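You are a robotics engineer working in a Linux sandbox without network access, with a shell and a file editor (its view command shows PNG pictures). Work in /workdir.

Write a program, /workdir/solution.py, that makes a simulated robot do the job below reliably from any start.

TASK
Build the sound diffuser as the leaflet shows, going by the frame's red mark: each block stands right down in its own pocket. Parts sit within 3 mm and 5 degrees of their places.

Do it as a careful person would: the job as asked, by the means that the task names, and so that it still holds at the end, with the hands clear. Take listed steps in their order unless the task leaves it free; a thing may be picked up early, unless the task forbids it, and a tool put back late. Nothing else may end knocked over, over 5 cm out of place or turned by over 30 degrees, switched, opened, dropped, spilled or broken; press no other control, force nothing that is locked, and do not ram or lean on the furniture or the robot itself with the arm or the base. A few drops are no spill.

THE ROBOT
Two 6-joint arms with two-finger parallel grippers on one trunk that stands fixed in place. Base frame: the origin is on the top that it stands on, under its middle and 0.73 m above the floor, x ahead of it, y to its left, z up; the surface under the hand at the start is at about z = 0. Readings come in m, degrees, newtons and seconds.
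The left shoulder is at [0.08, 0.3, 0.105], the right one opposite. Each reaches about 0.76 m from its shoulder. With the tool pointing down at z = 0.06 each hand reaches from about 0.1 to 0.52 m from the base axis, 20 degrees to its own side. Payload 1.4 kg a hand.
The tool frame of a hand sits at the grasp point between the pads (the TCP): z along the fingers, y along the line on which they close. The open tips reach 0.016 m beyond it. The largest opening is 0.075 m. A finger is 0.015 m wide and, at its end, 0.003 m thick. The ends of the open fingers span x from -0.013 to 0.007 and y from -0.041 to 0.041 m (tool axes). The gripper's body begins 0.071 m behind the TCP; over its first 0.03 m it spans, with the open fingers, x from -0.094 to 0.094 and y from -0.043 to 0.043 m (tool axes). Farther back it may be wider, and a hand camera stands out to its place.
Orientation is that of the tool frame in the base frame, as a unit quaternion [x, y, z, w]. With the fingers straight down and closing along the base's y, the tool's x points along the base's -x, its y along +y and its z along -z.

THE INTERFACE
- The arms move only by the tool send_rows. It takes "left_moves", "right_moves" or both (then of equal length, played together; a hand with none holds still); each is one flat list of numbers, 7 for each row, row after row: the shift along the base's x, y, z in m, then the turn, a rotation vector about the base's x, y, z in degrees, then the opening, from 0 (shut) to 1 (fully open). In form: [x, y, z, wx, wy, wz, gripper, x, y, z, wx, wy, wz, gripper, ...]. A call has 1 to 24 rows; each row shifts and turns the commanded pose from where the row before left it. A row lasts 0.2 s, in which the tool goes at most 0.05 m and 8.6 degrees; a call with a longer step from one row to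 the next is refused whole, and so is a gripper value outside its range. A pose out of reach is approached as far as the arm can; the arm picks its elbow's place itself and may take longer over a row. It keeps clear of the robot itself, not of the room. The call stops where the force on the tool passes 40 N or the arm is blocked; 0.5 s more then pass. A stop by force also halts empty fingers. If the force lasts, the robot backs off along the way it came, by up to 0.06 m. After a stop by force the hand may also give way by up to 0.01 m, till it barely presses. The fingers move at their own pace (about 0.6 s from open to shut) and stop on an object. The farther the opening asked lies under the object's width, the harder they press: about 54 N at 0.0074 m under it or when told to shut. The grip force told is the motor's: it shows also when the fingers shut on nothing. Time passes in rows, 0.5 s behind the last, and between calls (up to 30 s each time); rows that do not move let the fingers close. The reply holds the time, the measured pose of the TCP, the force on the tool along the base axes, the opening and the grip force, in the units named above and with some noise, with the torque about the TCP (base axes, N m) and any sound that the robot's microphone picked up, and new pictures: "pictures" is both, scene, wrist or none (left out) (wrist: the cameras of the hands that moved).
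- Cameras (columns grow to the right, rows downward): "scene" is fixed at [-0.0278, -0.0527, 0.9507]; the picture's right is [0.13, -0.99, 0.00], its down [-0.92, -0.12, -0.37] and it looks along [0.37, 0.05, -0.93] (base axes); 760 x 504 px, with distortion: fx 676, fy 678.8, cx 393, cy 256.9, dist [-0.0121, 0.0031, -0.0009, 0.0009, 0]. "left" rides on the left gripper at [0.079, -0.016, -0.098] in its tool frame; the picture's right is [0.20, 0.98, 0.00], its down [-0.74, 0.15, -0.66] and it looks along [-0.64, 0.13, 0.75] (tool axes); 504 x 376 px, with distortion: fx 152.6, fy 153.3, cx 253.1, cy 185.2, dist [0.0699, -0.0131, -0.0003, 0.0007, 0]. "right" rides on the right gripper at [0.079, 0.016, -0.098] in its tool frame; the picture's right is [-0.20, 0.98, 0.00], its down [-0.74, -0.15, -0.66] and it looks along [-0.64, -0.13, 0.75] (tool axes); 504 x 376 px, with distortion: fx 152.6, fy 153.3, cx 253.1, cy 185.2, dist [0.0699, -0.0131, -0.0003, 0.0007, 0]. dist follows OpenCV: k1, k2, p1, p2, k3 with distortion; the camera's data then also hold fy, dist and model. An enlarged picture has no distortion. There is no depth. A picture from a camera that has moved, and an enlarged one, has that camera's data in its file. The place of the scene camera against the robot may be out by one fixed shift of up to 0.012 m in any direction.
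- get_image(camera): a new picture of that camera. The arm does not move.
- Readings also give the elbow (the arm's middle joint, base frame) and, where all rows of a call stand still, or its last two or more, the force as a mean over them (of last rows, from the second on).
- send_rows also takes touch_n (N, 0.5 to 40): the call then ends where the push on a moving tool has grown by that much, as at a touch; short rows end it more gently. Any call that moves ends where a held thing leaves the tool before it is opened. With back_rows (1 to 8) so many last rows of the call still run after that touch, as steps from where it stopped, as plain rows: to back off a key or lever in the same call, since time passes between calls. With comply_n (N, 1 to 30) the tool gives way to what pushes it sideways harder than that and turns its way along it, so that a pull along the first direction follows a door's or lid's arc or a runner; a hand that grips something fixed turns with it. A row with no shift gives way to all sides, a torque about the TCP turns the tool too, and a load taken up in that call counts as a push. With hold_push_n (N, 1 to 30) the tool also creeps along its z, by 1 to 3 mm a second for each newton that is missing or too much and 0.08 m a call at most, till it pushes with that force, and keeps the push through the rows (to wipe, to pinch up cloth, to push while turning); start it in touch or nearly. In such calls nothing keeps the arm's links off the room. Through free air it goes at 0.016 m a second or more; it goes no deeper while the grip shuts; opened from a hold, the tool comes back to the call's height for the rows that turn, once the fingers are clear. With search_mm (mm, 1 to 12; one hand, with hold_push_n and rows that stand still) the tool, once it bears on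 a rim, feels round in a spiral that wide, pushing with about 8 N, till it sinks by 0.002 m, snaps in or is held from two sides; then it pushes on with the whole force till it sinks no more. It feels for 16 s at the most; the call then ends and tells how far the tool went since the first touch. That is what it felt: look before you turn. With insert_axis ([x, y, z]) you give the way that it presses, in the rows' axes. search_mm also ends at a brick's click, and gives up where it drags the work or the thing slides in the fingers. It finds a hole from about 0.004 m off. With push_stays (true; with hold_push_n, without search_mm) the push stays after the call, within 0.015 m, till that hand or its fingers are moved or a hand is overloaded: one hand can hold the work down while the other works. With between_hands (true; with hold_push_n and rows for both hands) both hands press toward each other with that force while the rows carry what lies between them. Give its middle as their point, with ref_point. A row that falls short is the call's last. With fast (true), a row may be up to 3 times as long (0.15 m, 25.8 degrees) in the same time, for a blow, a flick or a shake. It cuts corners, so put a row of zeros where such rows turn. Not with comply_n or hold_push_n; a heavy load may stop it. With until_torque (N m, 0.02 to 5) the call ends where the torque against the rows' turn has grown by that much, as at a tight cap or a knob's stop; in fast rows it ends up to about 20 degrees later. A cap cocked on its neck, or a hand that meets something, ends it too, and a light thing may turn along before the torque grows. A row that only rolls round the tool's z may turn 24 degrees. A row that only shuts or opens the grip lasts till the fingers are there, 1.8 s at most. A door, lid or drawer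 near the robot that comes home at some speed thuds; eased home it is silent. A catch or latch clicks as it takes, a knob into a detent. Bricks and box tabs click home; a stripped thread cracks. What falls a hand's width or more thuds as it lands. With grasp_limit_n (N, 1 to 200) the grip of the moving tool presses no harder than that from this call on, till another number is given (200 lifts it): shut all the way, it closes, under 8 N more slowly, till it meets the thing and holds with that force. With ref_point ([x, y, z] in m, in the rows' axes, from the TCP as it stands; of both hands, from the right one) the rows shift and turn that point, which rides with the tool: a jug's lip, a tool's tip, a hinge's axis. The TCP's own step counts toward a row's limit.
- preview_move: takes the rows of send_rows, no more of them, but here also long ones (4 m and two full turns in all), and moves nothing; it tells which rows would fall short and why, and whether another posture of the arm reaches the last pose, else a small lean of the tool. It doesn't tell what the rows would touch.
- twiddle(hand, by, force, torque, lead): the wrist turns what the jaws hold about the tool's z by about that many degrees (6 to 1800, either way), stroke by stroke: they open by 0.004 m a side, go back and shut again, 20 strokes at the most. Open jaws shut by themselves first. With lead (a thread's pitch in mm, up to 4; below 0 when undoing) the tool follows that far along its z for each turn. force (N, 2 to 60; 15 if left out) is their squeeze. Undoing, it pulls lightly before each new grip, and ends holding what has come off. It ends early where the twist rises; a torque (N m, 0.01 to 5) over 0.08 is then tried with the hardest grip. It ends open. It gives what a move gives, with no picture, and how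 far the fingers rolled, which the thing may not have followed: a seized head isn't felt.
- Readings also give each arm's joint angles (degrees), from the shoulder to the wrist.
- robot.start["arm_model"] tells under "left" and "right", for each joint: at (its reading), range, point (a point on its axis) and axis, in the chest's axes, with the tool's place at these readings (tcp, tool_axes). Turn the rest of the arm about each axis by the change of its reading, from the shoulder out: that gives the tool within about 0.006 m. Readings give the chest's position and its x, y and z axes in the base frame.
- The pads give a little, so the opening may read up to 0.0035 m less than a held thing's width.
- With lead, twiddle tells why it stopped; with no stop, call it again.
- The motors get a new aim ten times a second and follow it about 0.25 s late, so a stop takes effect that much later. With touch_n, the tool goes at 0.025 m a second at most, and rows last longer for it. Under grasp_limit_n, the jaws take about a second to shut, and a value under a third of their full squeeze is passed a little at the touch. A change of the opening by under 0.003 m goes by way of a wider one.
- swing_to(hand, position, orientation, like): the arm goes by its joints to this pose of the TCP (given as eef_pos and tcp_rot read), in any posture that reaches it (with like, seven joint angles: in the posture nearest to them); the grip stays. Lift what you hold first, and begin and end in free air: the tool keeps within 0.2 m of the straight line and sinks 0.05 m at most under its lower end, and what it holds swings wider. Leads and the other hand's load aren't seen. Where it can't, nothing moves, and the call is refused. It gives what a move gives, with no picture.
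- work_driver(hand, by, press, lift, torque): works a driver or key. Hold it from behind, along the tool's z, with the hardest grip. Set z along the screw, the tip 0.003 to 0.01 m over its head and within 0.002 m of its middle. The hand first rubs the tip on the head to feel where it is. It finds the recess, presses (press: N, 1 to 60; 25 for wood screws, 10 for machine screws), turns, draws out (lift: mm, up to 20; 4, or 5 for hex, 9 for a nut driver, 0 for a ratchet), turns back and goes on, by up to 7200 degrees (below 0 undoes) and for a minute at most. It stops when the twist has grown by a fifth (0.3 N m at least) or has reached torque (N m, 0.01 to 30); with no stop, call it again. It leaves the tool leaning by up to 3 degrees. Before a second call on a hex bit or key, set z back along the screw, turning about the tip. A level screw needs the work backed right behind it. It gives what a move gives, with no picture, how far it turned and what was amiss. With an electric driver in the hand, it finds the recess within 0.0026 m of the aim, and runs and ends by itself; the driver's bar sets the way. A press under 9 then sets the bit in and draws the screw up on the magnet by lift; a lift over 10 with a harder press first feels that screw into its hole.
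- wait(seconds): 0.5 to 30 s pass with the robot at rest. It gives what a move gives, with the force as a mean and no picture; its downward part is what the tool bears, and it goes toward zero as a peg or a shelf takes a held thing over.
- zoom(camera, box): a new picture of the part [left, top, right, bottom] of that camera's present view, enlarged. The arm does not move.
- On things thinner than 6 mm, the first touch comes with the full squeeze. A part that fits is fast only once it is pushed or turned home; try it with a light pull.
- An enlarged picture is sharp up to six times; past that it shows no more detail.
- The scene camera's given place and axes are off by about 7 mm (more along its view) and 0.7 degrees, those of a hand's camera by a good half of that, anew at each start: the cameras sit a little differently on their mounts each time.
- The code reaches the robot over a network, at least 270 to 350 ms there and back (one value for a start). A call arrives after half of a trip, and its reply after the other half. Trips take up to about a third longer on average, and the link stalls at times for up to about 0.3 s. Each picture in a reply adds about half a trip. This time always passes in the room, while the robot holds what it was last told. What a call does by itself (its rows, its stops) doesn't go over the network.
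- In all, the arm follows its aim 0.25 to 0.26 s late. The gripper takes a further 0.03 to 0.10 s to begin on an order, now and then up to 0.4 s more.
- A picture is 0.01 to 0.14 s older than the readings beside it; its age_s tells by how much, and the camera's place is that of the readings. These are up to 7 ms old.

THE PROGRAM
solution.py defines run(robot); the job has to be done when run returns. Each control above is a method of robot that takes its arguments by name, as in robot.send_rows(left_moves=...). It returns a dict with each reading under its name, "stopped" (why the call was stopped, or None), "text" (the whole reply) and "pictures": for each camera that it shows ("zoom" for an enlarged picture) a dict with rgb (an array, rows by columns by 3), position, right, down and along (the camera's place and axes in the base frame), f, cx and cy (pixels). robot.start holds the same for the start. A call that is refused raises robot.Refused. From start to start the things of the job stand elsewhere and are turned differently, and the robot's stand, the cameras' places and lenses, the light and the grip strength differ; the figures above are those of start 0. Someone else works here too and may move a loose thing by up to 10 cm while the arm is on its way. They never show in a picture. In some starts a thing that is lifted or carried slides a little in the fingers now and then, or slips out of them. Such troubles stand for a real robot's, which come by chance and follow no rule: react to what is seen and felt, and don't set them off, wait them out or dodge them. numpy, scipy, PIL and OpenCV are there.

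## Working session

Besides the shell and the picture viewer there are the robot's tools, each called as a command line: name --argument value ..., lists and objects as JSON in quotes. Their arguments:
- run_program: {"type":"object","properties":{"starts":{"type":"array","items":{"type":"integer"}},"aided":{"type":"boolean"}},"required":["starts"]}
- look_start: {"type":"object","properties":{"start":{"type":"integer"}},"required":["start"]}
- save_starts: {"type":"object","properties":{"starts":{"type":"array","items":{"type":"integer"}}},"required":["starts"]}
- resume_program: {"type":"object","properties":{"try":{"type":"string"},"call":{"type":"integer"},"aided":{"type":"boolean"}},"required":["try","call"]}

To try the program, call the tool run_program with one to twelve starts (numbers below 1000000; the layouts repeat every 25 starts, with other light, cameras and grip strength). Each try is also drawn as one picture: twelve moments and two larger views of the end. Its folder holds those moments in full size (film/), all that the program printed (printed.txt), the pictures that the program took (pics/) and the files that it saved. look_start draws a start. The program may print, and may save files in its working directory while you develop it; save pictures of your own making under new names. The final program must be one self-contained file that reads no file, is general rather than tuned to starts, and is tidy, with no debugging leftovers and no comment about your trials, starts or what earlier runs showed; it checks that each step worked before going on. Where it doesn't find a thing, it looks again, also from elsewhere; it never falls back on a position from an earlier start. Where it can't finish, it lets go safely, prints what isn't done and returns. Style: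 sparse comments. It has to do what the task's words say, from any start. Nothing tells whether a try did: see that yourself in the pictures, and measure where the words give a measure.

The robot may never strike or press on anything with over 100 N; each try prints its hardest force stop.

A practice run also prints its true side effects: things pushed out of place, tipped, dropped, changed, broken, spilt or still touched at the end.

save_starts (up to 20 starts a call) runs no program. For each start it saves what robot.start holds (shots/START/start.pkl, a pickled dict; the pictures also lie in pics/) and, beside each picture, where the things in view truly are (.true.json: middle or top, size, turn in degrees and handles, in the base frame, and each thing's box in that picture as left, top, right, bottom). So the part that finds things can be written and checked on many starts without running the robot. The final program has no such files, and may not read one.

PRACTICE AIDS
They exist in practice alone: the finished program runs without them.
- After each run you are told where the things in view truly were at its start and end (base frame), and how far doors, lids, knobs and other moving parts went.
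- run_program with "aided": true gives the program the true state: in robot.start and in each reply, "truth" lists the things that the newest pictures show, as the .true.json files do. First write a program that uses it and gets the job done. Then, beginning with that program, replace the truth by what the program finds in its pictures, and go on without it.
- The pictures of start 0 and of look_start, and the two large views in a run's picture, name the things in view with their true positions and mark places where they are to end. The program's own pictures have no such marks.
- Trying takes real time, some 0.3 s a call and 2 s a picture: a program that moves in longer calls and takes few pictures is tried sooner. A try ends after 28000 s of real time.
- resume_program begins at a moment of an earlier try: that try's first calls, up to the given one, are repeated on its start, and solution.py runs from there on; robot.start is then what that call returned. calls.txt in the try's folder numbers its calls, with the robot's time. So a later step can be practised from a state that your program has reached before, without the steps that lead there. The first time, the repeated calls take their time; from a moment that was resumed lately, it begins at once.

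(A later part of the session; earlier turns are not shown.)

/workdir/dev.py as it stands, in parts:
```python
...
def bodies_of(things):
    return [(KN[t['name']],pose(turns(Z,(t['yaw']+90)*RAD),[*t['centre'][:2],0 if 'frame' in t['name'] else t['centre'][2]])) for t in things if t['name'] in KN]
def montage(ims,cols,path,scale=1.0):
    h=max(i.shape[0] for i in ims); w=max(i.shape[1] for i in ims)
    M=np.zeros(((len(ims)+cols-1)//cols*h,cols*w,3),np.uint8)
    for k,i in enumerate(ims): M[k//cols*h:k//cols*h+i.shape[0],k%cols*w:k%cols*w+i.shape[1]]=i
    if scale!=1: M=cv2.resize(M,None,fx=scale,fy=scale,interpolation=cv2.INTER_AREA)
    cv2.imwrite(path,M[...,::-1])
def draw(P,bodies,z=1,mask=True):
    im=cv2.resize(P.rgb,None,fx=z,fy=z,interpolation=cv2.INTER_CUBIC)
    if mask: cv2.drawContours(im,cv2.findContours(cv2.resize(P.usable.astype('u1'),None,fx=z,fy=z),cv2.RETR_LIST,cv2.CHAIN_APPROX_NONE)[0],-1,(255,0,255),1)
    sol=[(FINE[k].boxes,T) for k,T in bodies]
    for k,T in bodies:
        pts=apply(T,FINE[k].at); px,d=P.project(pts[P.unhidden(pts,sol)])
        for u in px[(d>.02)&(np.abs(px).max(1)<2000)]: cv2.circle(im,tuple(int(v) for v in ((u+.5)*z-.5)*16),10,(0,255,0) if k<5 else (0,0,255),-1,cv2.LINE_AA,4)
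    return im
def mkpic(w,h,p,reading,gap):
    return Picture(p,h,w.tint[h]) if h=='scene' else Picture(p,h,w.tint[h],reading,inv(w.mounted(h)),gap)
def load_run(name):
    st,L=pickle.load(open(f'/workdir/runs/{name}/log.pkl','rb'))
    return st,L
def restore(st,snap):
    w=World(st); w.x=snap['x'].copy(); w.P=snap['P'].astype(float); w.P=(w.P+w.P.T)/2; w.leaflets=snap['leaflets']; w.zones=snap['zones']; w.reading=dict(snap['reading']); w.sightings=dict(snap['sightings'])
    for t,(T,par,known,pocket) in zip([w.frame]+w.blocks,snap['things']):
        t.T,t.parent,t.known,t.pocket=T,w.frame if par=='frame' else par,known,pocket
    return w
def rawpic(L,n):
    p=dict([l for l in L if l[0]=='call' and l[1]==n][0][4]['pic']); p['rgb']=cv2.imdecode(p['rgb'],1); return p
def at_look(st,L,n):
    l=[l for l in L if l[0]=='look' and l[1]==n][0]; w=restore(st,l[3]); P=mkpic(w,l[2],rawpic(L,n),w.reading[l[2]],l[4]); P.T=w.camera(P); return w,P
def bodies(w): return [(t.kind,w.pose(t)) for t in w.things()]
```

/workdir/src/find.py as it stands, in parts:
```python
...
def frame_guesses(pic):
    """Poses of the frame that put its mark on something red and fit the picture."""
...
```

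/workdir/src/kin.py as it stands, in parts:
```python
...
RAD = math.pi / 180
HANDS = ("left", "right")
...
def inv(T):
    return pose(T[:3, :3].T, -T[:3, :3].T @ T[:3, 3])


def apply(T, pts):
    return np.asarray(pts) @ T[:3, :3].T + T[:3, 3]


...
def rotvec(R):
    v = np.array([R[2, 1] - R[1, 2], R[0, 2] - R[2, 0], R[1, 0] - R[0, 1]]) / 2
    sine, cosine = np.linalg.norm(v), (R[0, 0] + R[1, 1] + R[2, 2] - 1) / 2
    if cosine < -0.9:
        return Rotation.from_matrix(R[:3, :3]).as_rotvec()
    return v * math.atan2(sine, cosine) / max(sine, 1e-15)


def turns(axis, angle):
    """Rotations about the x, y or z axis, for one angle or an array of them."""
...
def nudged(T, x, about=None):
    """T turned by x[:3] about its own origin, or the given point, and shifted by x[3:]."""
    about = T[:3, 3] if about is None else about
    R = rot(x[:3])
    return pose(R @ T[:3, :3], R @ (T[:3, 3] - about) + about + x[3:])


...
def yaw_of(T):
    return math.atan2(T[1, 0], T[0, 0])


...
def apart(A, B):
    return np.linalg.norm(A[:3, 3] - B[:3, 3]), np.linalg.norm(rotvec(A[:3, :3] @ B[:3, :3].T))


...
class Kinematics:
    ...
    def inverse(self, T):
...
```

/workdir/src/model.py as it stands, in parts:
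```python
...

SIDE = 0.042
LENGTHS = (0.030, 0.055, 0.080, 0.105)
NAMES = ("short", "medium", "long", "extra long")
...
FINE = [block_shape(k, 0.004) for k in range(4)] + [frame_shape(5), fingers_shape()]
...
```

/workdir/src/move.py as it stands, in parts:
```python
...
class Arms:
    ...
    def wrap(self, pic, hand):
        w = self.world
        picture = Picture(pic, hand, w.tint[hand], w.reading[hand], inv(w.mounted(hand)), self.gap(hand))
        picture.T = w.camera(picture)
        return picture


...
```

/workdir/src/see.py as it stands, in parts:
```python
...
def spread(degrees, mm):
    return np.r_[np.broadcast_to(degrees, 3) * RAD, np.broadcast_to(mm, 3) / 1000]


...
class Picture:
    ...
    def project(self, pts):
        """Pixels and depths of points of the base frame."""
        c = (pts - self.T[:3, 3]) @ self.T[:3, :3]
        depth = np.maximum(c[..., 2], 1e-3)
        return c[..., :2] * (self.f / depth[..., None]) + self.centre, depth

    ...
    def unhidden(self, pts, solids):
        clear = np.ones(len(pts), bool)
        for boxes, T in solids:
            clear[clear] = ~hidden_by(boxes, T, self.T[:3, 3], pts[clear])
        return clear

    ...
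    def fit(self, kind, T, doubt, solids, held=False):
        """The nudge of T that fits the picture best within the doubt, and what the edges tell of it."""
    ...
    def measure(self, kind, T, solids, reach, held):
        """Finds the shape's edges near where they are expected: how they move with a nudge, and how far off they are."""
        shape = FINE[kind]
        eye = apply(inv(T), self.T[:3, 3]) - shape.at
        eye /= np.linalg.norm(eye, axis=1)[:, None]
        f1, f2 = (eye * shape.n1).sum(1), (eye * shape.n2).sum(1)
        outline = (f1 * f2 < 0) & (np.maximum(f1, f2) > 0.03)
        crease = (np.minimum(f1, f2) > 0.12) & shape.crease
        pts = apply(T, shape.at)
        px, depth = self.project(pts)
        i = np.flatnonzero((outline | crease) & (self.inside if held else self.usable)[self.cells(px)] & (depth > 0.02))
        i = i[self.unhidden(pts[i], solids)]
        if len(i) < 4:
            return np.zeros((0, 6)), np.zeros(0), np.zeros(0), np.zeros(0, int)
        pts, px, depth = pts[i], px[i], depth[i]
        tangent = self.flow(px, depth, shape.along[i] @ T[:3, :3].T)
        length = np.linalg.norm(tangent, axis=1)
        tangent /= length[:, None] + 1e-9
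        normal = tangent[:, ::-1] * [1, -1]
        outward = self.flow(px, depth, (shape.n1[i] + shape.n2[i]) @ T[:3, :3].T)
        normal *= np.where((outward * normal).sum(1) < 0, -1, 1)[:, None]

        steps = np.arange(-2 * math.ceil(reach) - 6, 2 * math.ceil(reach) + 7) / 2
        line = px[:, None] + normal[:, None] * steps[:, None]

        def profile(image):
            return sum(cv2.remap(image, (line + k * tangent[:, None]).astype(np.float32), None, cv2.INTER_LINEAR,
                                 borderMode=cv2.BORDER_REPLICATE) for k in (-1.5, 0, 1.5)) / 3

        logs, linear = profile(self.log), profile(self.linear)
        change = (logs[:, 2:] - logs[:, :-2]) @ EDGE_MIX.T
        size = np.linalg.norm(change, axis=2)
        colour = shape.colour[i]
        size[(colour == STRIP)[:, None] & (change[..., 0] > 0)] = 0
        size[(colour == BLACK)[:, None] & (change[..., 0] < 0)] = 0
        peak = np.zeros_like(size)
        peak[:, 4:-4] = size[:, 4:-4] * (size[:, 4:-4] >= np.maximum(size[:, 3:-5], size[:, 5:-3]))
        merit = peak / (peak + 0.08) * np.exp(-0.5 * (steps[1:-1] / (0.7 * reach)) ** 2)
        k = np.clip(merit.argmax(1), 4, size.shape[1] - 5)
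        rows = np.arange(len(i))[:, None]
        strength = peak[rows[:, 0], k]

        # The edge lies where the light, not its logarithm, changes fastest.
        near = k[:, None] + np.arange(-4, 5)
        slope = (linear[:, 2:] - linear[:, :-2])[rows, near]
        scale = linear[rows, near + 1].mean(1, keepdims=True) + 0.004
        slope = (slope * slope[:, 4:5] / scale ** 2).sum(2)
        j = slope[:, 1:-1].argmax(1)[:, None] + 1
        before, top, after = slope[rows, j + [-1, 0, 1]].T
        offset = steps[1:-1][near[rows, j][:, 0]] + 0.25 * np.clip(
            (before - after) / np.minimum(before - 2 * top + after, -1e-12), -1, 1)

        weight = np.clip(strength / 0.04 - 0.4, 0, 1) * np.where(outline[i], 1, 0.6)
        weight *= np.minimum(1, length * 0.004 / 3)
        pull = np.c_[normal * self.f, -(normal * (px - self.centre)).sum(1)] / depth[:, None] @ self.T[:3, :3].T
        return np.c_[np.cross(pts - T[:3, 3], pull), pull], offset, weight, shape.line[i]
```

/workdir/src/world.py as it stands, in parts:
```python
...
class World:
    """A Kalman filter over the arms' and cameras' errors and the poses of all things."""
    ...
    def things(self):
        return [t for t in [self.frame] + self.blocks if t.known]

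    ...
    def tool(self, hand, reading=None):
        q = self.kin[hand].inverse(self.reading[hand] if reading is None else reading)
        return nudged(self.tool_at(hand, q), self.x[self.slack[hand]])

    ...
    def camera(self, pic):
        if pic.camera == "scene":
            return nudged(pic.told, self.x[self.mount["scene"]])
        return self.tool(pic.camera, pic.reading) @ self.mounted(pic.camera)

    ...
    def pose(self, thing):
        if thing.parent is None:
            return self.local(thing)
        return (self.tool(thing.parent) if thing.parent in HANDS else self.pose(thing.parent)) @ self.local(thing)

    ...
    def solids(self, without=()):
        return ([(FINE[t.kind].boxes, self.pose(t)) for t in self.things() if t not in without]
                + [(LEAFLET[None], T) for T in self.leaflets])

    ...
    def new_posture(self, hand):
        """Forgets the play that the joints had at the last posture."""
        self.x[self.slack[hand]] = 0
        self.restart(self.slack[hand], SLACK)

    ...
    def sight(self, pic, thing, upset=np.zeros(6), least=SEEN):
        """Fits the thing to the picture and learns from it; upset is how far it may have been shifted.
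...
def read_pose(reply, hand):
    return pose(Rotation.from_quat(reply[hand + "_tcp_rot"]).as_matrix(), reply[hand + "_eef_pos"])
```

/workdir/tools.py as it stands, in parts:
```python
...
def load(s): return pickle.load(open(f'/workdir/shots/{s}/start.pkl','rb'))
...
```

```bash
cd /workdir && cat > t21.py <<'E'
exec(open('dev.py').read())
O=pickle.load(open(sys.argv[1]+'/log.pkl','rb')); st=pickle.load(open('shots/5/start.pkl','rb')); w=World(st); kin=w.kin['left']
T0=read_pose(O[0][1],'left'); q0=kin.inverse(T0); cmd=np.zeros(3)
for tag,r in O:
    T=read_pose(r,'left')
    if tag[0]=='mv': cmd=cmd+tag[1]
    print(f"{r['time']:.1f}",str(tag[1:3]) .ljust(20) if tag[0]=='mv' else ' '*20,((T[:3,3]-T0[:3,3])*1000-cmd).round(1),((kin.inverse(T)-q0)/RAD).round(2),r['left_ft_force'])
E
python3 t21.py runs/010_start5
```

```text
113.7                      [0. 0. 0.] [0. 0. 0. 0. 0. 0.] [-1.5, -0.4, 0.3]
115.0                      [0. 0. 0.] [0. 0. 0. 0. 0. 0.] [-1.5, 1.7, 0.0]
116.4                      [0. 0. 0.] [0. 0. 0. 0. 0. 0.] [-0.2, 0.6, -0.1]
117.8                      [0.1 0.  0. ] [ 0.01  0.03 -0.04  0.02 -0.    0.01] [-1.0, 0.5, -1.2]
119.1                      [0.1 0.  0. ] [ 0.01  0.03 -0.04  0.02 -0.    0.01] [-0.6, 0.6, -0.1]
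120.5                      [0.1 0.  0. ] [ 0.01  0.03 -0.04  0.02 -0.    0.01] [-0.2, -0.2, 0.5]
121.7 ([0, 0, 20], 2)      [0.  1.1 0.4] [ 0.13  1.11 -6.53  5.67  0.03  0.13] [-4.3, 2.3, -1.9]
123.1                      [0.  0.8 0.6] [ 0.07  1.04 -6.48  5.59 -0.04  0.07] [-1.2, 0.2, -1.0]
124.5                      [0.  0.8 0.6] [ 0.07  1.04 -6.48  5.59 -0.04  0.07] [-1.9, 0.8, -0.6]
125.8                      [0.  0.8 0.6] [ 0.07  1.04 -6.48  5.59 -0.04  0.07] [-1.4, -0.4, -1.1]
127.2                      [0.1 0.8 0.6] [ 0.08  1.07 -6.53  5.61 -0.04  0.08] [-2.0, 0.5, -1.0]
128.5                      [0.1 0.8 0.6] [ 0.08  1.07 -6.53  5.61 -0.04  0.08] [-1.1, 0.6, -0.4]
129.9                      [0.1 0.8 0.6] [ 0.08  1.07 -6.53  5.61 -0.04  0.08] [-1.5, 0.1, -1.2]
131.3                      [0.1 0.8 0.6] [ 0.08  1.07 -6.53  5.61 -0.04  0.08] [-1.9, 0.7, -1.1]
132.6                      [0.2 0.8 0.6] [ 0.09  1.1  -6.58  5.64 -0.04  0.09] [-0.2, 1.3, 0.6]
133.7 ([0.6, 0, 0], 1)     [-0.1  0.6  0.2] [ 0.09  1.2  -6.66  5.61 -0.04  0.09] [-2.0, 1.9, -1.6]
135.1                      [ 0.2  0.4 -0.3] [ 0.09  1.3  -6.71  5.57 -0.04  0.08] [-0.9, 0.4, -0.5]
136.4                      [ 0.2  0.4 -0.3] [ 0.09  1.3  -6.71  5.57 -0.04  0.08] [-1.8, 0.4, -0.7]
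137.5 ([0.6, 0, 0], 1)     [ 0.2  0.2 -0.8] [ 0.09  1.71 -7.28  5.89 -0.07  0.09] [-5.0, 2.5, -2.9]
138.9                      [ 0.5 -0.2 -0.5] [ 0.08  1.67 -7.3   5.79 -0.04  0.08] [-0.8, 0.7, -0.6]
140.2                      [ 0.5 -0.2 -0.5] [ 0.08  1.67 -7.3   5.79 -0.04  0.08] [-0.9, 0.4, -0.7]
141.3 ([0.6, 0, 0], 1)     [ 0.  -0.2 -0.5] [ 0.09  1.7  -7.35  5.81 -0.04  0.09] [-1.8, 0.2, -0.3]
142.7                      [ 0.  -0.1 -0.5] [ 0.1   1.68 -7.32  5.79 -0.04  0.1 ] [-0.9, 0.6, -0.9]
144.0                      [ 0.  -0.1 -0.5] [ 0.1   1.68 -7.32  5.79 -0.04  0.1 ] [-1.1, 0.0, -0.4]
145.1 ([0.6, 0, 0], 1)     [-0.3 -0.1 -1. ] [ 0.12  1.74 -7.3   5.72 -0.04  0.12] [-1.3, 1.4, -0.3]
146.5                      [-0.3 -0.1 -1. ] [ 0.12  1.74 -7.3   5.72 -0.04  0.12] [-0.8, 0.9, -0.1]
147.8                      [-0.3 -0.1 -1. ] [ 0.12  1.74 -7.3   5.72 -0.04  0.12] [-0.9, 0.0, -0.5]
148.9 ([-0.6, 0, 0], 1)    [-0.1 -1.3 -0.2] [-0.01  1.65 -7.36  5.71  0.   -0.13] [3.0, -1.4, 0.0]
150.2                      [ 0.4 -0.8 -0.8] [ 0.06  1.9  -7.62  5.88 -0.03 -0.05] [-0.7, -0.8, 0.0]
151.6                      [ 0.4 -0.8 -0.8] [ 0.06  1.9  -7.62  5.88 -0.03 -0.05] [-0.1, -1.0, 1.0]
152.7 ([-0.6, 0, 0], 1)    [ 1.  -0.7 -0.8] [ 0.07  1.88 -7.59  5.87 -0.04 -0.04] [0.1, -0.4, 0.0]
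154.0                      [ 1.  -0.7 -0.9] [ 0.07  1.87 -7.56  5.84 -0.04 -0.04] [0.4, -1.1, 0.3]
155.4                      [ 1.  -0.7 -0.9] [ 0.07  1.87 -7.56  5.84 -0.04 -0.04] [1.6, -0.5, -0.7]
156.5 ([-0.6, 0, 0], 1)    [ 1.  -0.2 -1.7] [ 0.07  1.77 -7.17  5.72 -0.07 -0.04] [0.3, 0.4, 0.9]
157.8                      [ 1.  -0.2 -1.8] [ 0.07  1.76 -7.14  5.69 -0.07 -0.04] [1.6, -0.8, -0.1]
159.2                      [ 1.  -0.2 -1.8] [ 0.07  1.76 -7.14  5.69 -0.07 -0.04] [1.0, -0.1, -0.2]
160.3 ([-0.6, 0, 0], 1)    [ 1.6 -0.2 -1.8] [ 0.09  1.9  -7.36  5.87 -0.01 -0.02] [1.2, -1.0, 0.2]
161.6                      [ 1.5 -0.2 -1.8] [ 0.09  1.87 -7.31  5.85 -0.01 -0.03] [0.6, 0.0, 0.3]
163.0                      [ 1.5 -0.1 -1.8] [ 0.1   1.85 -7.27  5.83 -0.01 -0.02] [0.9, -0.9, 0.2]
164.1 ([0, 0.6, 0], 1)     [ 0.9 -0.3 -2.5] [ 0.09  1.78 -6.96  5.75 -0.04 -0.03] [2.5, -0.3, -0.4]
165.4                      [ 0.9 -0.3 -2.6] [ 0.12  1.89 -7.12  5.89  0.02 -0.11] [0.9, -0.8, -0.2]
166.8                      [ 0.9 -0.3 -2.6] [ 0.12  1.89 -7.12  5.89  0.02 -0.11] [0.2, -1.0, -0.2]
167.9 ([0, 0.6, 0], 1)     [ 1.1 -0.4 -2.7] [ 0.19  1.85 -7.02  5.84  0.02 -0.04] [-1.0, 0.3, -0.3]
169.2                      [ 1.  -0.6 -2.6] [ 0.16  1.87 -7.07  5.87  0.02 -0.07] [0.5, -0.1, -0.7]
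170.6                      [ 1.  -0.6 -2.6] [ 0.16  1.87 -7.07  5.87  0.02 -0.07] [-0.1, 0.0, -0.3]
171.6 ([0, 0.6, 0], 1)     [ 0.9 -0.5 -3. ] [ 0.23  1.68 -6.65  5.64  0.02 -0.  ] [0.2, -0.7, 0.6]
173.0                      [ 0.9 -0.4 -3. ] [ 0.24  1.66 -6.62  5.63  0.02  0.01] [0.8, -0.8, 0.7]
174.4                      [ 0.9 -0.4 -3. ] [ 0.24  1.66 -6.62  5.63  0.02  0.01] [1.4, -0.3, -0.3]
175.5 ([0, 0.6, 0], 1)     [ 0.8 -0.7 -2.7] [ 0.28  1.58 -6.55  5.64  0.02 -0.07] [2.2, -1.8, 0.4]
176.8                      [ 0.7 -0.8 -2.8] [ 0.26  1.56 -6.49  5.6   0.02 -0.09] [0.3, -2.5, 0.1]
178.2                      [ 0.7 -0.7 -2.8] [ 0.27  1.54 -6.46  5.59  0.02 -0.08] [2.1, -0.7, 0.9]
179.3 ([0, -0.6, 0], 1)    [ 0.9 -0.2 -2.9] [ 0.27  1.61 -6.56  5.62  0.02 -0.07] [1.0, 0.1, 0.0]
180.7                      [ 0.9 -0.2 -2.8] [ 0.27  1.62 -6.6   5.64  0.02 -0.07] [0.5, -0.9, 0.1]
182.0                      [ 0.9 -0.2 -2.8] [ 0.27  1.62 -6.6   5.64  0.02 -0.07] [0.6, -1.2, -0.7]
183.1 ([0, -0.6, 0], 1)    [ 0.6  0.  -2.6] [ 0.18  1.5  -6.45  5.53 -0.04 -0.06] [-1.1, -0.2, -0.2]
184.5                      [ 0.6  0.  -2.5] [ 0.18  1.5  -6.49  5.56 -0.04 -0.06] [-1.0, 0.4, -0.5]
185.8                      [ 0.7  0.  -2.5] [ 0.18  1.53 -6.54  5.58 -0.04 -0.05] [-0.2, 0.3, -0.7]
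186.9 ([0, -0.6, 0], 1)    [ 0.7  0.6 -2.5] [ 0.18  1.53 -6.54  5.58 -0.04 -0.05] [-0.8, 0.8, -1.3]
188.3                      [ 0.7  0.6 -2.5] [ 0.18  1.53 -6.54  5.58 -0.04 -0.05] [0.3, -0.7, -0.7]
189.6                      [ 0.7  0.6 -2.5] [ 0.18  1.53 -6.54  5.58 -0.04 -0.05] [-0.6, 0.8, -1.1]
190.7 ([0, -0.6, 0], 1)    [ 1.2  0.2 -1. ] [ 0.13  1.51 -6.89  5.64  0.03 -0.1 ] [-1.4, 0.2, -0.6]
192.1                      [ 1.2  0.2 -0.9] [ 0.13  1.52 -6.93  5.66  0.03 -0.1 ] [-1.1, 1.5, -0.7]
193.4                      [ 1.2  0.2 -0.9] [ 0.13  1.52 -6.93  5.66  0.03 -0.1 ] [-1.1, -0.1, -0.4]
194.5 ([0, 0, -4], 1)      [ 0.1  0.7 -2.9] [ 0.11  1.32 -5.14  4.49  0.02 -0.12] [1.9, -1.7, 0.0]
195.9                      [ 0.2  1.  -3. ] [ 0.14  1.51 -5.42  4.74 -0.02 -0.1 ] [1.1, -0.9, -0.4]
197.3                      [ 0.2  1.  -3. ] [ 0.14  1.51 -5.42  4.74 -0.02 -0.1 ] [1.4, -0.3, 0.1]
198.3 ([0, 0, -4], 1)      [ 1.1  1.3 -3.1] [ 0.25  1.26 -4.08  3.48  0.02 -0.09] [1.0, -1.8, 1.0]
199.7                      [ 1.   1.3 -3.2] [ 0.25  1.23 -4.    3.44  0.02 -0.1 ] [1.6, -0.4, -0.2]
201.1                      [ 1.   1.4 -3.2] [ 0.26  1.21 -3.97  3.42  0.02 -0.09] [2.0, -1.0, -0.4]
202.2 ([0, 0, -4], 1)      [ 0.8  1.3 -2.8] [ 0.19  1.11 -2.97  2.59 -0.08 -0.05] [1.1, -0.2, -0.1]
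203.5                      [ 0.8  1.4 -2.9] [ 0.22  1.22 -3.11  2.72 -0.02 -0.01] [1.0, -0.6, -0.3]
204.9                      [ 0.8  1.4 -2.9] [ 0.22  1.22 -3.11  2.72 -0.02 -0.01] [1.3, -0.7, -0.1]
206.0 ([0, 0, -4], 1)      [ 1.3  1.5 -2.8] [ 0.29  0.96 -1.8   1.51  0.02 -0.06] [2.6, -1.7, 0.9]
207.3                      [ 1.1  1.5 -3. ] [ 0.27  0.9  -1.65  1.42  0.02 -0.07] [0.8, -0.4, -0.3]
208.7                      [ 1.1  1.5 -3. ] [ 0.27  0.9  -1.65  1.42  0.02 -0.07] [1.5, -0.6, 0.3]
210.7 ([0, 0, 16], 2)      [1.4 0.2 0.1] [ 0.14  1.28 -6.79  5.51 -0.   -0.09] [-1.8, 1.3, -1.0]
212.1                      [1.4 0.2 0.1] [ 0.14  1.28 -6.79  5.51 -0.   -0.09] [-1.4, 0.1, -0.4]
213.5                      [1.5 0.2 0.1] [ 0.14  1.31 -6.84  5.53 -0.   -0.08] [-0.5, 0.1, -1.4]
215.2 ([0, 0, -4], 4)      [1.6 0.3 1.2] [ 0.15  1.36 -6.23  5.03 -0.04 -0.08] [0.4, -0.3, 0.4]
216.5                      [1.6 0.3 1.2] [ 0.15  1.36 -6.23  5.03 -0.04 -0.08] [-1.0, -0.8, 0.0]
217.9                      [1.6 0.3 1.1] [ 0.15  1.35 -6.2   5.01 -0.04 -0.08] [-0.2, -0.8, 1.0]
219.6 ([0, 0, -4], 4)      [ 0.9  0.6 -1.6] [ 0.13  1.29 -4.49  3.77 -0.04 -0.1 ] [1.7, -0.5, -0.1]
220.9                      [ 0.9  0.6 -1.6] [ 0.13  1.29 -4.49  3.77 -0.04 -0.1 ] [0.2, -0.5, -0.6]
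222.3                      [ 0.9  0.6 -1.6] [ 0.13  1.29 -4.49  3.77 -0.04 -0.1 ] [0.9, -0.3, 0.4]
224.0 ([0, 0, -4], 4)      [ 0.6  1.2 -2.9] [ 0.19  1.2  -3.08  2.7  -0.02 -0.05] [0.1, -0.7, -0.3]
225.3                      [ 0.6  1.2 -2.9] [ 0.19  1.2  -3.08  2.7  -0.02 -0.05] [1.6, -1.1, -0.3]
226.7                      [ 0.6  1.2 -2.8] [ 0.19  1.2  -3.11  2.73 -0.02 -0.05] [0.9, 0.0, -0.1]
228.3 ([0, 0, -4], 4)      [ 1.1  0.6 -2.5] [ 0.17  1.09 -2.09  1.66  0.02 -0.06] [0.3, -1.1, 1.0]
229.7                      [ 1.1  0.7 -2.4] [ 0.18  1.08 -2.09  1.68  0.02 -0.05] [1.5, -0.3, 0.3]
231.1                      [ 1.1  0.7 -2.4] [ 0.18  1.08 -2.09  1.68  0.02 -0.05] [1.2, -0.2, 0.7]
233.1 ([0, 0, 16], 2)      [ 0.8  0.5 -0.4] [ 0.13  1.01 -6.21  5.2  -0.   -0.1 ] [-0.8, 0.7, 0.3]
234.5                      [ 0.8  0.5 -0.4] [ 0.13  1.01 -6.21  5.2  -0.   -0.1 ] [-1.7, 1.1, -0.6]
235.9                      [ 0.8  0.4 -0.4] [ 0.12  1.03 -6.25  5.22  0.   -0.11] [-0.2, 0.5, -0.9]
239.9 ([0, 0, -16], 16)    [ 1.1  0.4 -1.2] [ 0.14  0.83 -1.99  1.57 -0.01 -0.1 ] [0.8, -0.6, -0.3]
241.3                      [ 1.1  0.4 -1.2] [ 0.14  0.83 -1.99  1.57 -0.01 -0.1 ] [1.1, -0.2, -0.9]
242.7                      [ 1.1  0.4 -1.2] [ 0.14  0.83 -1.99  1.57 -0.01 -0.1 ] [0.8, -0.5, 1.1]
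244.0                      [ 1.1  0.4 -1.2] [ 0.14  0.83 -1.99  1.57 -0.01 -0.1 ] [0.1, -0.9, -0.3]
```

```bash
cd /workdir && cat > t20.py <<'E'
exec(open('dev.py').read())
st,L=load_run('009_start5'); ims=[]
for n in (35,37,42,68):
    p=rawpic(L,n); ims.append(cv2.resize((255*(p['rgb']/255.)**.7).astype('u1'),None,fx=1.8,fy=1.8,interpolation=cv2.INTER_CUBIC))
montage(ims,2,'tmp/a.png')
E
python3 t20.py
```

```text
(no output)
```

View /workdir/tmp/a.png

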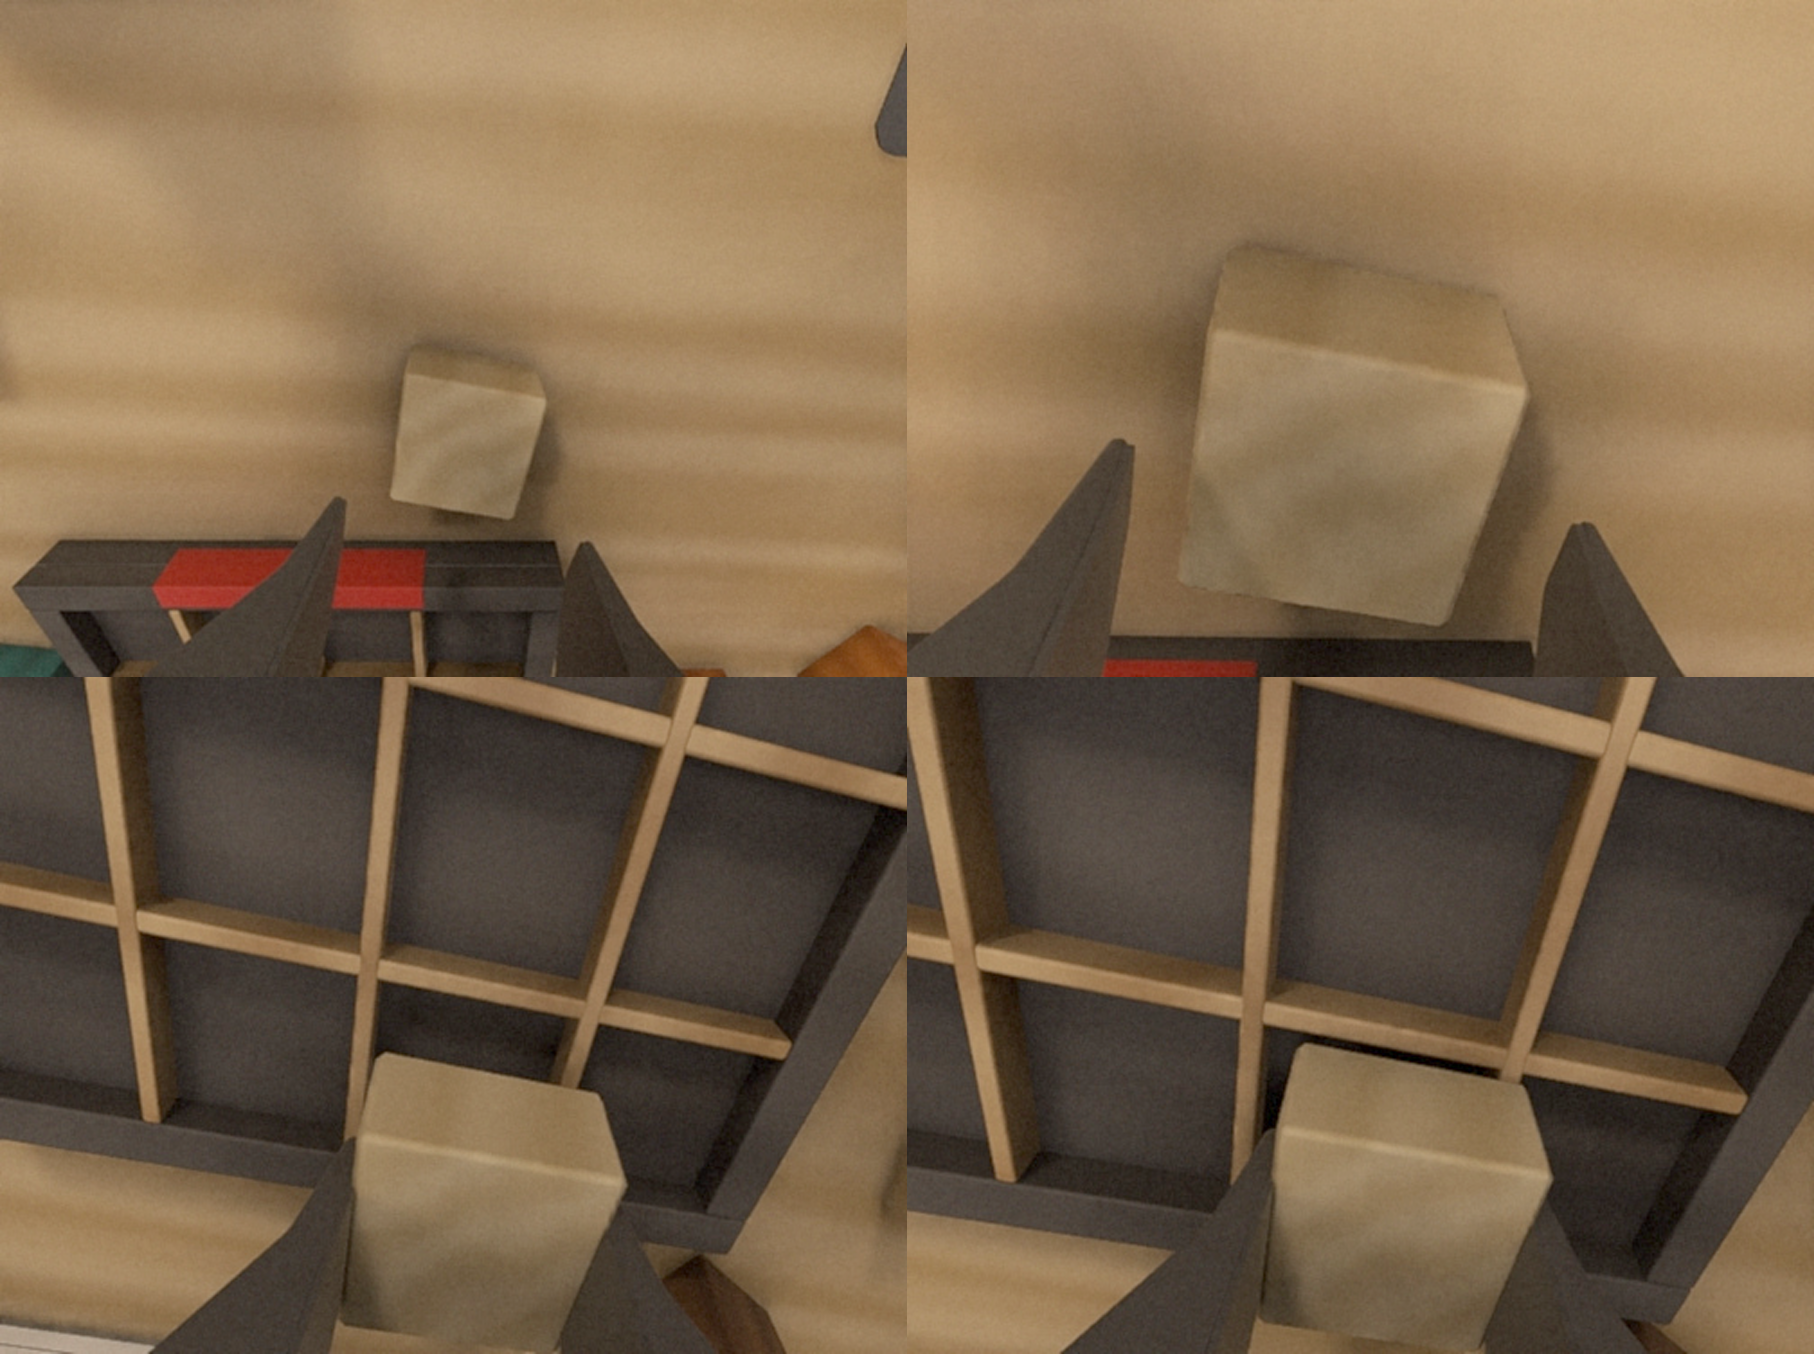

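```bash
cd /workdir && python3 - <<'E'
p=open('src/see.py').read()
p=p.replace('''        pts = apply(T, shape.at)
        px, depth = self.project(pts)
        i = np.flatnonzero((outline | crease)''','''        # A rounded edge shows where the line of sight grazes it; a crease shows at its middle.
        a, b = (np.where(outline, np.abs(f), 1)[:, None] for f in (f2, f1))
        inset = shape.n1 + shape.n2 - (a * shape.n1 + b * shape.n2) / (np.hypot(a, b) + 1e-9)
        pts = apply(T, shape.at - ROUNDING * shape.crease[:, None] * inset)
        px, depth = self.project(pts)
        i = np.flatnonzero((outline | crease)''')
p=p.replace('''        i = i[self.unhidden(pts[i], solids)]''','''        i = i[self.unhidden(apply(T, shape.at[i]), solids)]''')
p=p.replace('''        steps = np.arange(-2 * math.ceil(reach) - 6, 2 * math.ceil(reach) + 7) / 2
''','''        steps = np.arange(-2 * math.ceil(reach) - 14, 2 * math.ceil(reach) + 15) / 2
''')
p=p.replace('''        weight = np.clip(strength / 0.04 - 0.4, 0, 1) * np.where(outline[i], 1, 0.6)
''','''        width = ROUNDING * self.f / depth
        mass = size ** 2 * (np.abs(steps[1:-1] - offset[:, None]) < (1.5 + width)[:, None]) + 1e-12
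        offset = np.where(outline[i], offset, mass @ steps[1:-1] / mass.sum(1))

        weight = np.clip(strength / 0.04 - 0.4, 0, 1) * np.where(outline[i], 1, 0.6 / (1 + (width / 1.5) ** 2))
''')
p=p.replace('''        peak = np.zeros_like(size)
        peak[:, 4:-4] = size[:, 4:-4] * (size[:, 4:-4] >= np.maximum(size[:, 3:-5], size[:, 5:-3]))
''','''        peak = np.zeros_like(size)
        peak[:, 1:-1] = size[:, 1:-1] * (size[:, 1:-1] >= np.maximum(size[:, :-2], size[:, 2:]))
        peak[:, np.abs(steps[1:-1]) > reach + 0.5] = 0
''')
open('src/see.py','w').write(p)
p=open('src/model.py').read()
p=p.replace('SIDE = 0.042\n','SIDE, ROUNDING = 0.042, 0.0015\n')
open('src/model.py','w').write(p)
E
cat > t20.py <<'E'
exec(open('dev.py').read())
st,L=load_run('009_start5'); ims=[]
PP=[at_look(st,L,n) for n in (35,37,42,45,51,53,57,66,68,72,78,80,84,93,95)]
for ROUNDING in (0.0001,.001,.0015,.002,.0025):
    o=[]
    for w,P in PP:
        b=w.blocks[2]; held=b.parent is not None; T=w.pose(b)
        for _ in range(2):
            x,H,pull=P.fit(0,T,np.diag(spread(3,3)**2),w.solids([b]),held); T=nudged(T,x)
        rows,off,wt,line=P.measure(0,T,[(FINE[0].boxes,T)],2,held)
        Lc=inv(w.tool('left'))@T
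        o.append([np.sqrt((wt*np.minimum(off**2,1)).sum()/wt.sum()),*Lc[:3,3]*1000,*(rotvec(Lc[:3,:3]@turns(Y,math.pi))/RAD),*np.sqrt(np.diag(np.linalg.inv(H)))/spread(1,1)])
    o=np.array(o); print(ROUNDING,o[:2,0],o[2:].mean(0),o[2:,:7].std(0))
w,P=PP[2]; b=w.blocks[2]; T=w.pose(b); ROUNDING=.0015
for _ in range(2):
    x,H,pull=P.fit(0,T,np.diag(spread(3,3)**2),w.solids([b]),True); T=nudged(T,x)
rows,off,wt,line=P.measure(0,T,[(FINE[0].boxes,T)],2,True)
for l in np.unique(line): print(l,off[line==l].round(1),wt[line==l].round(1))
E
python3 t20.py
```

```text
0.0001 [0.406 0.597] [ 0.366 -6.083 -0.097 17.565 -0.158 -0.225 -0.182  0.348  0.195  0.251  0.165  0.143  0.201] [0.027 0.127 0.033 0.09  0.121 1.287 0.074]
0.001 [0.467 0.57 ] [ 0.37  -5.219 -0.175 16.433  0.133 -0.977 -0.029  0.347  0.296  0.266  0.16   0.143  0.198] [0.026 0.036 0.031 0.064 0.061 0.091 0.05 ]
0.0015 [0.406 0.434] [ 0.412 -4.767 -0.195 15.738  0.193 -0.741 -0.013  0.344  0.373  0.269  0.159  0.143  0.2  ] [0.026 0.038 0.036 0.073 0.059 0.098 0.051]
0.002 [0.405 0.444] [ 0.461 -4.335 -0.211 15.112  0.237 -0.69  -0.02   0.347  0.45   0.275  0.16   0.143  0.207] [0.018 0.039 0.034 0.078 0.081 0.091 0.059]
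0.0025 [0.416 0.497] [ 0.512 -3.967 -0.215 14.67   0.273 -0.633 -0.055  0.358  0.536  0.299  0.166  0.146  0.235] [0.019 0.071 0.048 0.203 0.091 0.13  0.142]
1 [ 0.1 -0.7 -0.6 -0.7 -0.7 -0.9 -1.  -0.9 -0.9 -0.8] [1. 1. 1. 1. 1. 1. 1. 1. 1. 1.]
2 [-0.1  0.2 -2.7 -0.2 -0.3 -0.4 -0.4 -0.4 -0.3 -0.9] [1.  1.  1.  1.  1.  1.  1.  1.  1.  0.7]
5 [ 0.   0.1 -0.1  0.1  0.1 -0.5  0.1  0.5  0.3] [1.  1.  1.  1.  0.1 0.2 0.3 0.9 1. ]
7 [ 0.1 -0.3 -0.   0.2 -0.1 -0.3  0.2 -0.3  0.5 -0.4] [0. 0. 0. 0. 0. 0. 0. 0. 0. 0.]
8 [ 0.   0.   0.1 -0.1  0.  -0.1 -0.1 -0.2 -0.2 -0.2] [1. 1. 1. 1. 1. 1. 1. 1. 1. 1.]
10 [0.4 0.4 0.2 0.  0.2 0.3 0.1 0. ] [1. 1. 1. 1. 1. 1. 1. 1.]
12 [ 0.1  0.1  0.2  0.3 -0.  -0.  -0.1  0.3] [1. 1. 1. 1. 1. 1. 1. 1.]
```

```bash
cd /workdir && cat > t22.py <<'E'
exec(open('dev.py').read())
st,L=load_run(sys.argv[1])
looks=[l for l in L if l[0]=='look'][:int(sys.argv[2])]
for up in (np.zeros(6),NUDGED):
    w=World(st)
    for h in HANDS:
        P=mkpic(w,h,st['pictures'][h],w.reading[h],.075); w.sight(P,w.fingers[h],least=.5)
    for l in looks:
        h=l[2]; w.reading=dict(l[3]['reading']); w.new_posture(h); P=mkpic(w,h,rawpic(L,l[1]),w.reading[h],l[4]); P.T=w.camera(P)
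        if not w.frame.known: w.set(w.frame,frame_guesses(P)[0],spread([.1,.1,8],[30,30,.3]))
        rel=inv(w.camera(P))@w.pose(w.frame); r=w.sight(P,w.frame,up); T=w.pose(w.frame); B=w.camera(P)@rel
        print(l[1],h[0],r,round(w.frame.score,2),((T[:3,3]-B[:3,3])*1000).round(1),(rotvec(T[:3,:3]@B[:3,:3].T)/RAD).round(1),'F',(T[:3,3]*1000).round(1),'slack',(w.x[w.slack[h]]/spread(1,1)).round(1),'j',(w.x[w.joints[h]]/RAD).round(1),'base',(w.x[w.base[h]]/spread(1,1)).round(1))
E
python3 t22.py 009_start5 16
```

```text
6 l True 0.95 [ 2.  -1.4  4.7] [-0.9 -0.2  1.6] F [330.5  38.4   0. ] slack [-0. -0. -0. -0. -0. -0.] j [0.1 0.1 0.4 0.  0.2] base [ 0.2  0.  -0.  -0.1 -0.1 -1.9]
8 l True 0.95 [-3.   2.6 -5.6] [ 1.3 -0.3 -0.1] F [322.6  31.1  -0. ] slack [-0.1  0.1 -0.   0.5  0.1  0.2] j [ 0.4  0.1 -0.1  1.8  0.2] base [ 0.2 -0.8  0.   0.6  0.3  0.1]
11 l True 0.89 [-4.4 -4.7 -1.3] [-0.6  0.5 -0.5] F [324.1  29.2  -0. ] slack [ 0.  -0.1  0.1  0.   0.3  0.5] j [ 0.5 -0.  -0.3  1.5  0.1] base [ 0.5 -0.7  0.   0.5  0.4  1.4]
13 l None 0.89 [ 0.  0. -0.] [ 0. -0. -0.] F [324.1  29.2  -0. ] slack [0. 0. 0. 0. 0. 0.] j [ 0.5 -0.  -0.3  1.5  0.1] base [ 0.5 -0.7  0.   0.5  0.4  1.4]
16 l True 0.96 [ 0.4 -0.2 -0.4] [0.1 0.1 0.1] F [323.6  29.1  -0. ] slack [-0.  -0.  -0.  -0.4  0.2  0.2] j [ 0.4  0.  -0.3  1.5  0.1] base [ 0.5 -0.8  0.   0.5  0.4  0.8]
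19 l True 0.9 [-2.9 -3.2 -1.8] [-0.2  0.4 -0.4] F [324.2  29.   -0. ] slack [ 0.1 -0.2  0.2  0.1  0.6  0.3] j [ 0.5 -0.1 -0.3  1.4  0.1] base [ 0.5 -0.7  0.   0.5  0.4  0.4]
22 r True 0.96 [-10.6   7.7  -2.9] [1.3 2.4 0. ] F [325.7  29.2  -0. ] slack [-0. -0.  0. -0. -0. -0.] j [-0.  -0.  -0.6  2.1 -1. ] base [-0.1 -0.3  0.1 -1.6 -0.2 -0.3]
25 r True 0.92 [-0.7  9.7  3.9] [ 0.8 -0.1  0.9] F [326.8  30.4  -0. ] slack [-0.1  0.  -0.  -0.4 -0.8 -0.2] j [ 0.   0.2 -0.9  3.2 -0.6] base [-0.1 -0.   0.5 -3.7 -2.3  0.7]
28 r True 0.92 [ 3.3 -1.9 -1.8] [-0.3 -0.2 -0.2] F [327.8  30.7  -0. ] slack [ 0.2  0.1  0.1 -0.5  0.   0.5] j [ 0.   0.2 -1.   3.  -0.9] base [-0.   0.   0.3 -3.9 -1.8  1. ]
31 r True 0.78 [-4.7  1.5 -5.8] [-0.3  0.7  0.1] F [328.1  29.5  -0. ] slack [ 0.  -0.3 -0.1  0.1 -0.7  0.7] j [ 0.3 -0.3 -0.6  3.7 -0.8] base [ 0.4  0.3  0.7 -5.1 -1.5 -0.3]
35 l None 0.78 [ 0. -0. -0.] [-0. -0.  0.] F [328.1  29.5  -0. ] slack [0. 0. 0. 0. 0. 0.] j [ 0.5 -0.1 -0.3  1.4  0.2] base [ 0.5 -0.7 -0.2  5.2  1.9  0.4]
37 l None 0.78 [ 0. -0. -0.] [-0.  0. -0.] F [328.1  29.5  -0. ] slack [0. 0. 0. 0. 0. 0.] j [ 0.5 -0.1 -0.3  1.4  0.2] base [ 0.5 -0.7 -0.2  5.2  1.9  0.4]
42 l True 0.72 [-1.4  3.1  0.1] [0.1 0.1 0.1] F [327.2  30.8   0. ] slack [-0.  -0.  -0.   0.5 -0.9 -0.2] j [ 0.5 -0.6  0.3  1.2 -0. ] base [ 0.4 -0.7 -0.3  5.4  1.1 -2.2]
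45 l True 0.72 [-0.5  0.5  0.8] [-0.   0.1  0.1] F [327.2  30.9   0. ] slack [ 0.  -0.1 -0.   0.3 -0.3 -0.4] j [ 0.5 -0.8  0.4  1.2 -0.1] base [ 0.4 -0.7 -0.3  5.3  1.1 -2.8]
51 l True 0.7 [-0.6  0.3  0.3] [-0.1  0.1 -0. ] F [327.1  30.9   0. ] slack [ 0.1 -0.1  0.   0.4 -0.2 -0.1] j [ 0.5 -0.8  0.4  1.1 -0.1] base [ 0.4 -0.7 -0.3  5.3  1.2 -3. ]
53 l True 0.68 [-0.6  0.1  0.2] [-0.1  0.  -0.1] F [327.1  30.8   0. ] slack [ 0.1 -0.   0.1  0.4 -0.1 -0.1] j [ 0.5 -0.9  0.5  1.2 -0.1] base [ 0.4 -0.7 -0.3  5.3  1.2 -3.1]
6 l True 0.95 [ 2.1 -1.5  4.7] [-0.9 -0.2  1.6] F [330.4  38.5   0. ] slack [-0. -0. -0. -0. -0. -0.] j [0.1 0.1 0.4 0.  0.2] base [ 0.2  0.1 -0.  -0.1 -0.1 -1.9]
8 l True 0.95 [-3.   2.6 -5.6] [ 1.3 -0.3 -0.1] F [322.5  31.2  -0. ] slack [-0.1  0.1 -0.   0.5  0.1  0.2] j [ 0.4  0.1 -0.1  1.8  0.2] base [ 0.2 -0.8  0.   0.6  0.3  0.2]
11 l True 0.89 [-4.3 -4.8 -1.4] [-0.6  0.5 -0.5] F [324.1  29.   -0. ] slack [ 0.  -0.1  0.1  0.   0.3  0.5] j [ 0.5 -0.  -0.3  1.5  0.1] base [ 0.6 -0.6  0.   0.5  0.4  1.5]
13 l None 0.89 [ 0. -0. -0.] [-0. -0.  0.] F [324.1  29.   -0. ] slack [0. 0. 0. 0. 0. 0.] j [ 0.5 -0.  -0.3  1.5  0.1] base [ 0.6 -0.6  0.   0.5  0.4  1.5]
16 l True 0.96 [0.9 0.5 0.1] [ 0.2 -0.1 -0.1] F [324.4  29.2  -0. ] slack [-0.1  0.1  0.1 -0.2  0.2 -0.2] j [ 0.6 -0.1 -0.3  1.5  0.2] base [ 0.4 -0.6  0.   0.5  0.4  1. ]
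19 l True 0.9 [-2.8 -3.6 -1.6] [-0.2  0.4 -0.3] F [325.   29.2  -0. ] slack [ 0.1 -0.2  0.2  0.1  0.6  0.3] j [ 0.6 -0.2 -0.3  1.3  0.2] base [ 0.4 -0.6  0.   0.4  0.4  0.5]
22 r True 0.96 [-11.4   7.7  -3. ] [1.4 2.4 0. ] F [326.1  29.   -0. ] slack [-0. -0.  0. -0.  0. -0.] j [-0.  -0.  -0.5  2.2 -1. ] base [-0.1 -0.3  0.1 -1.3  0.1 -0. ]
25 r True 0.92 [-0.8  9.7  3.7] [ 0.7 -0.1  0.8] F [327.2  30.3  -0. ] slack [-0.1  0.  -0.  -0.4 -0.8 -0.2] j [ 0.   0.2 -0.9  3.2 -0.6] base [-0.1 -0.   0.5 -3.5 -2.2  0.8]
28 r True 0.92 [ 3.4 -2.1 -1.8] [-0.3 -0.2 -0.2] F [328.4  30.6  -0. ] slack [ 0.2  0.1  0.1 -0.5  0.1  0.5] j [ 0.1  0.2 -1.   3.1 -0.9] base [-0.   0.   0.3 -3.7 -1.6  1.1]
31 r True 0.78 [-4.6  1.7 -5.6] [-0.3  0.6  0.1] F [328.5  29.4  -0. ] slack [ 0.  -0.3 -0.1  0.1 -0.7  0.7] j [ 0.3 -0.4 -0.5  3.8 -0.8] base [ 0.4  0.3  0.7 -4.8 -1.4 -0.3]
35 l None 0.78 [ 0.  0. -0.] [-0. -0. -0.] F [328.5  29.4  -0. ] slack [0. 0. 0. 0. 0. 0.] j [ 0.6 -0.2 -0.3  1.3  0.2] base [ 0.4 -0.6 -0.2  4.9  1.8  0.6]
37 l None 0.78 [ 0. -0. -0.] [ 0. -0.  0.] F [328.5  29.4  -0. ] slack [0. 0. 0. 0. 0. 0.] j [ 0.6 -0.2 -0.3  1.3  0.2] base [ 0.4 -0.6 -0.2  4.9  1.8  0.6]
42 l True 0.72 [-1.8  3.1 -0.6] [-0.   0.2  0. ] F [327.3  30.8   0. ] slack [ 0.  -0.1  0.   0.6 -0.9 -0. ] j [ 0.5 -0.7  0.4  1.2 -0.1] base [ 0.3 -0.6 -0.3  5.4  1.  -2.1]
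45 l True 0.72 [-0.6  0.4  0.6] [-0.1  0.1  0. ] F [327.3  30.8   0. ] slack [ 0.  -0.1 -0.   0.3 -0.3 -0.3] j [ 0.5 -0.9  0.4  1.1 -0.1] base [ 0.4 -0.6 -0.3  5.3  1.  -2.6]
51 l True 0.71 [-1.   0.5  0.9] [-0.3  0.5 -0.1] F [327.2  30.8   0. ] slack [ 0.2 -0.3  0.1  0.3 -0.5 -0.1] j [ 0.5 -0.9  0.5  1.1 -0.2] base [ 0.5 -0.6 -0.3  5.3  1.1 -3. ]
53 l True 0.69 [-0.4 -0.2 -0.3] [0.1 0.  0.1] F [327.1  30.8   0. ] slack [-0.1 -0.  -0.1  0.3  0.1  0.2] j [ 0.5 -1.   0.5  1.1 -0.2] base [ 0.4 -0.6 -0.3  5.3  1.1 -3.1]
```

```bash
cd /workdir && cat >> dev.py <<'E'
def truth0(st,L):
    tr={}
    for t in st.get('truth') or []: tr[(t['name'],*np.round(t['centre'],2))]=t
    for l in L:
        if l[0]=='pick': break
        if l[0]=='call':
            for t in l[4].get('truth') or []: tr[(t['name'],*np.round(t['centre'],2))]=t
    return bodies_of(tr.values())
E
cat > t23.py <<'E'
exec(open('dev.py').read())
st,L=load_run(sys.argv[1]); B=truth0(st,L)
w=restore(st,[l for l in L if l[0]=='pick'][0][3])
for t in w.things():
    T=w.pose(t); k,S=min([b for b in B if b[0]==t.kind],key=lambda b:apart(b[1],T)[0])
    print(t.kind,(S[:2,3]*1000).round(),((T[:3,3]-S[:3,3])*1000).round(1),round(wrap(yaw_of(T)-yaw_of(S),math.pi/2)/RAD,1))
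n=[l[1] for l in L if l[0]=='call' and l[2]=='get_image'][1]
P=mkpic(w,'scene',rawpic(L,n),None,None); print(w.sight(P,w.frame,least=.2),w.frame.score,w.x[w.mount['scene']]/spread(1,1))
im=draw(P,bodies(w),2)
w2,P2=at_look(st,L,35); w2.sight(P2,w2.blocks[2],NUDGED)
montage([im,draw(P2,bodies(w2),2)],1,'tmp/a.png',.8)
E
python3 t23.py 009_start5
```

```text
4 [322.  35.] [ 6.5 -5.5 -0. ] -0.7
0 [390. 211.] [ 8.8 -4.9  0. ] 0.6
0 [112. -81.] [ 1.7 -3.9  0. ] 1.8
0 [166.  98.] [ 7.  -5.2  0. ] -1.5
0 [449. 298.] [ 9.1 -3.6  0. ] 0.9
1 [184. 312.] [ 8.9 -4.8 -0.5] -1.5
1 [ 253. -255.] [ 2.3 -7.7 -0.5] -1.8
1 [ 378. -161.] [ 4.  -8.5 -0.5] 0.7
1 [ 305. -118.] [ 3.4 -6.3 -0.5] 0.2
2 [289. 299.] [  2.  -15.5   0. ] -1.1
2 [ 400. -241.] [ 3.6 -9.2  0. ] -2.9
2 [315. 213.] [ 7.8 -3.8  0. ] 0.9
2 [ 466. -158.] [ 4.3 -9.   0. ] -0.3
3 [380. 325.] [ 9.9 -3.8 -0.5] 0.6
3 [ 473. -231.] [  2.5 -10.2  -0.5] -2.4
3 [ 152. -194.] [ 1.9 -3.8 -0.5] -0.2
3 [475. 158.] [ 9.  -7.1 -0.5] -1.7
True 0.3711141642707758 [ 0.332  0.049 -0.194  4.312  7.157 -3.994]
```

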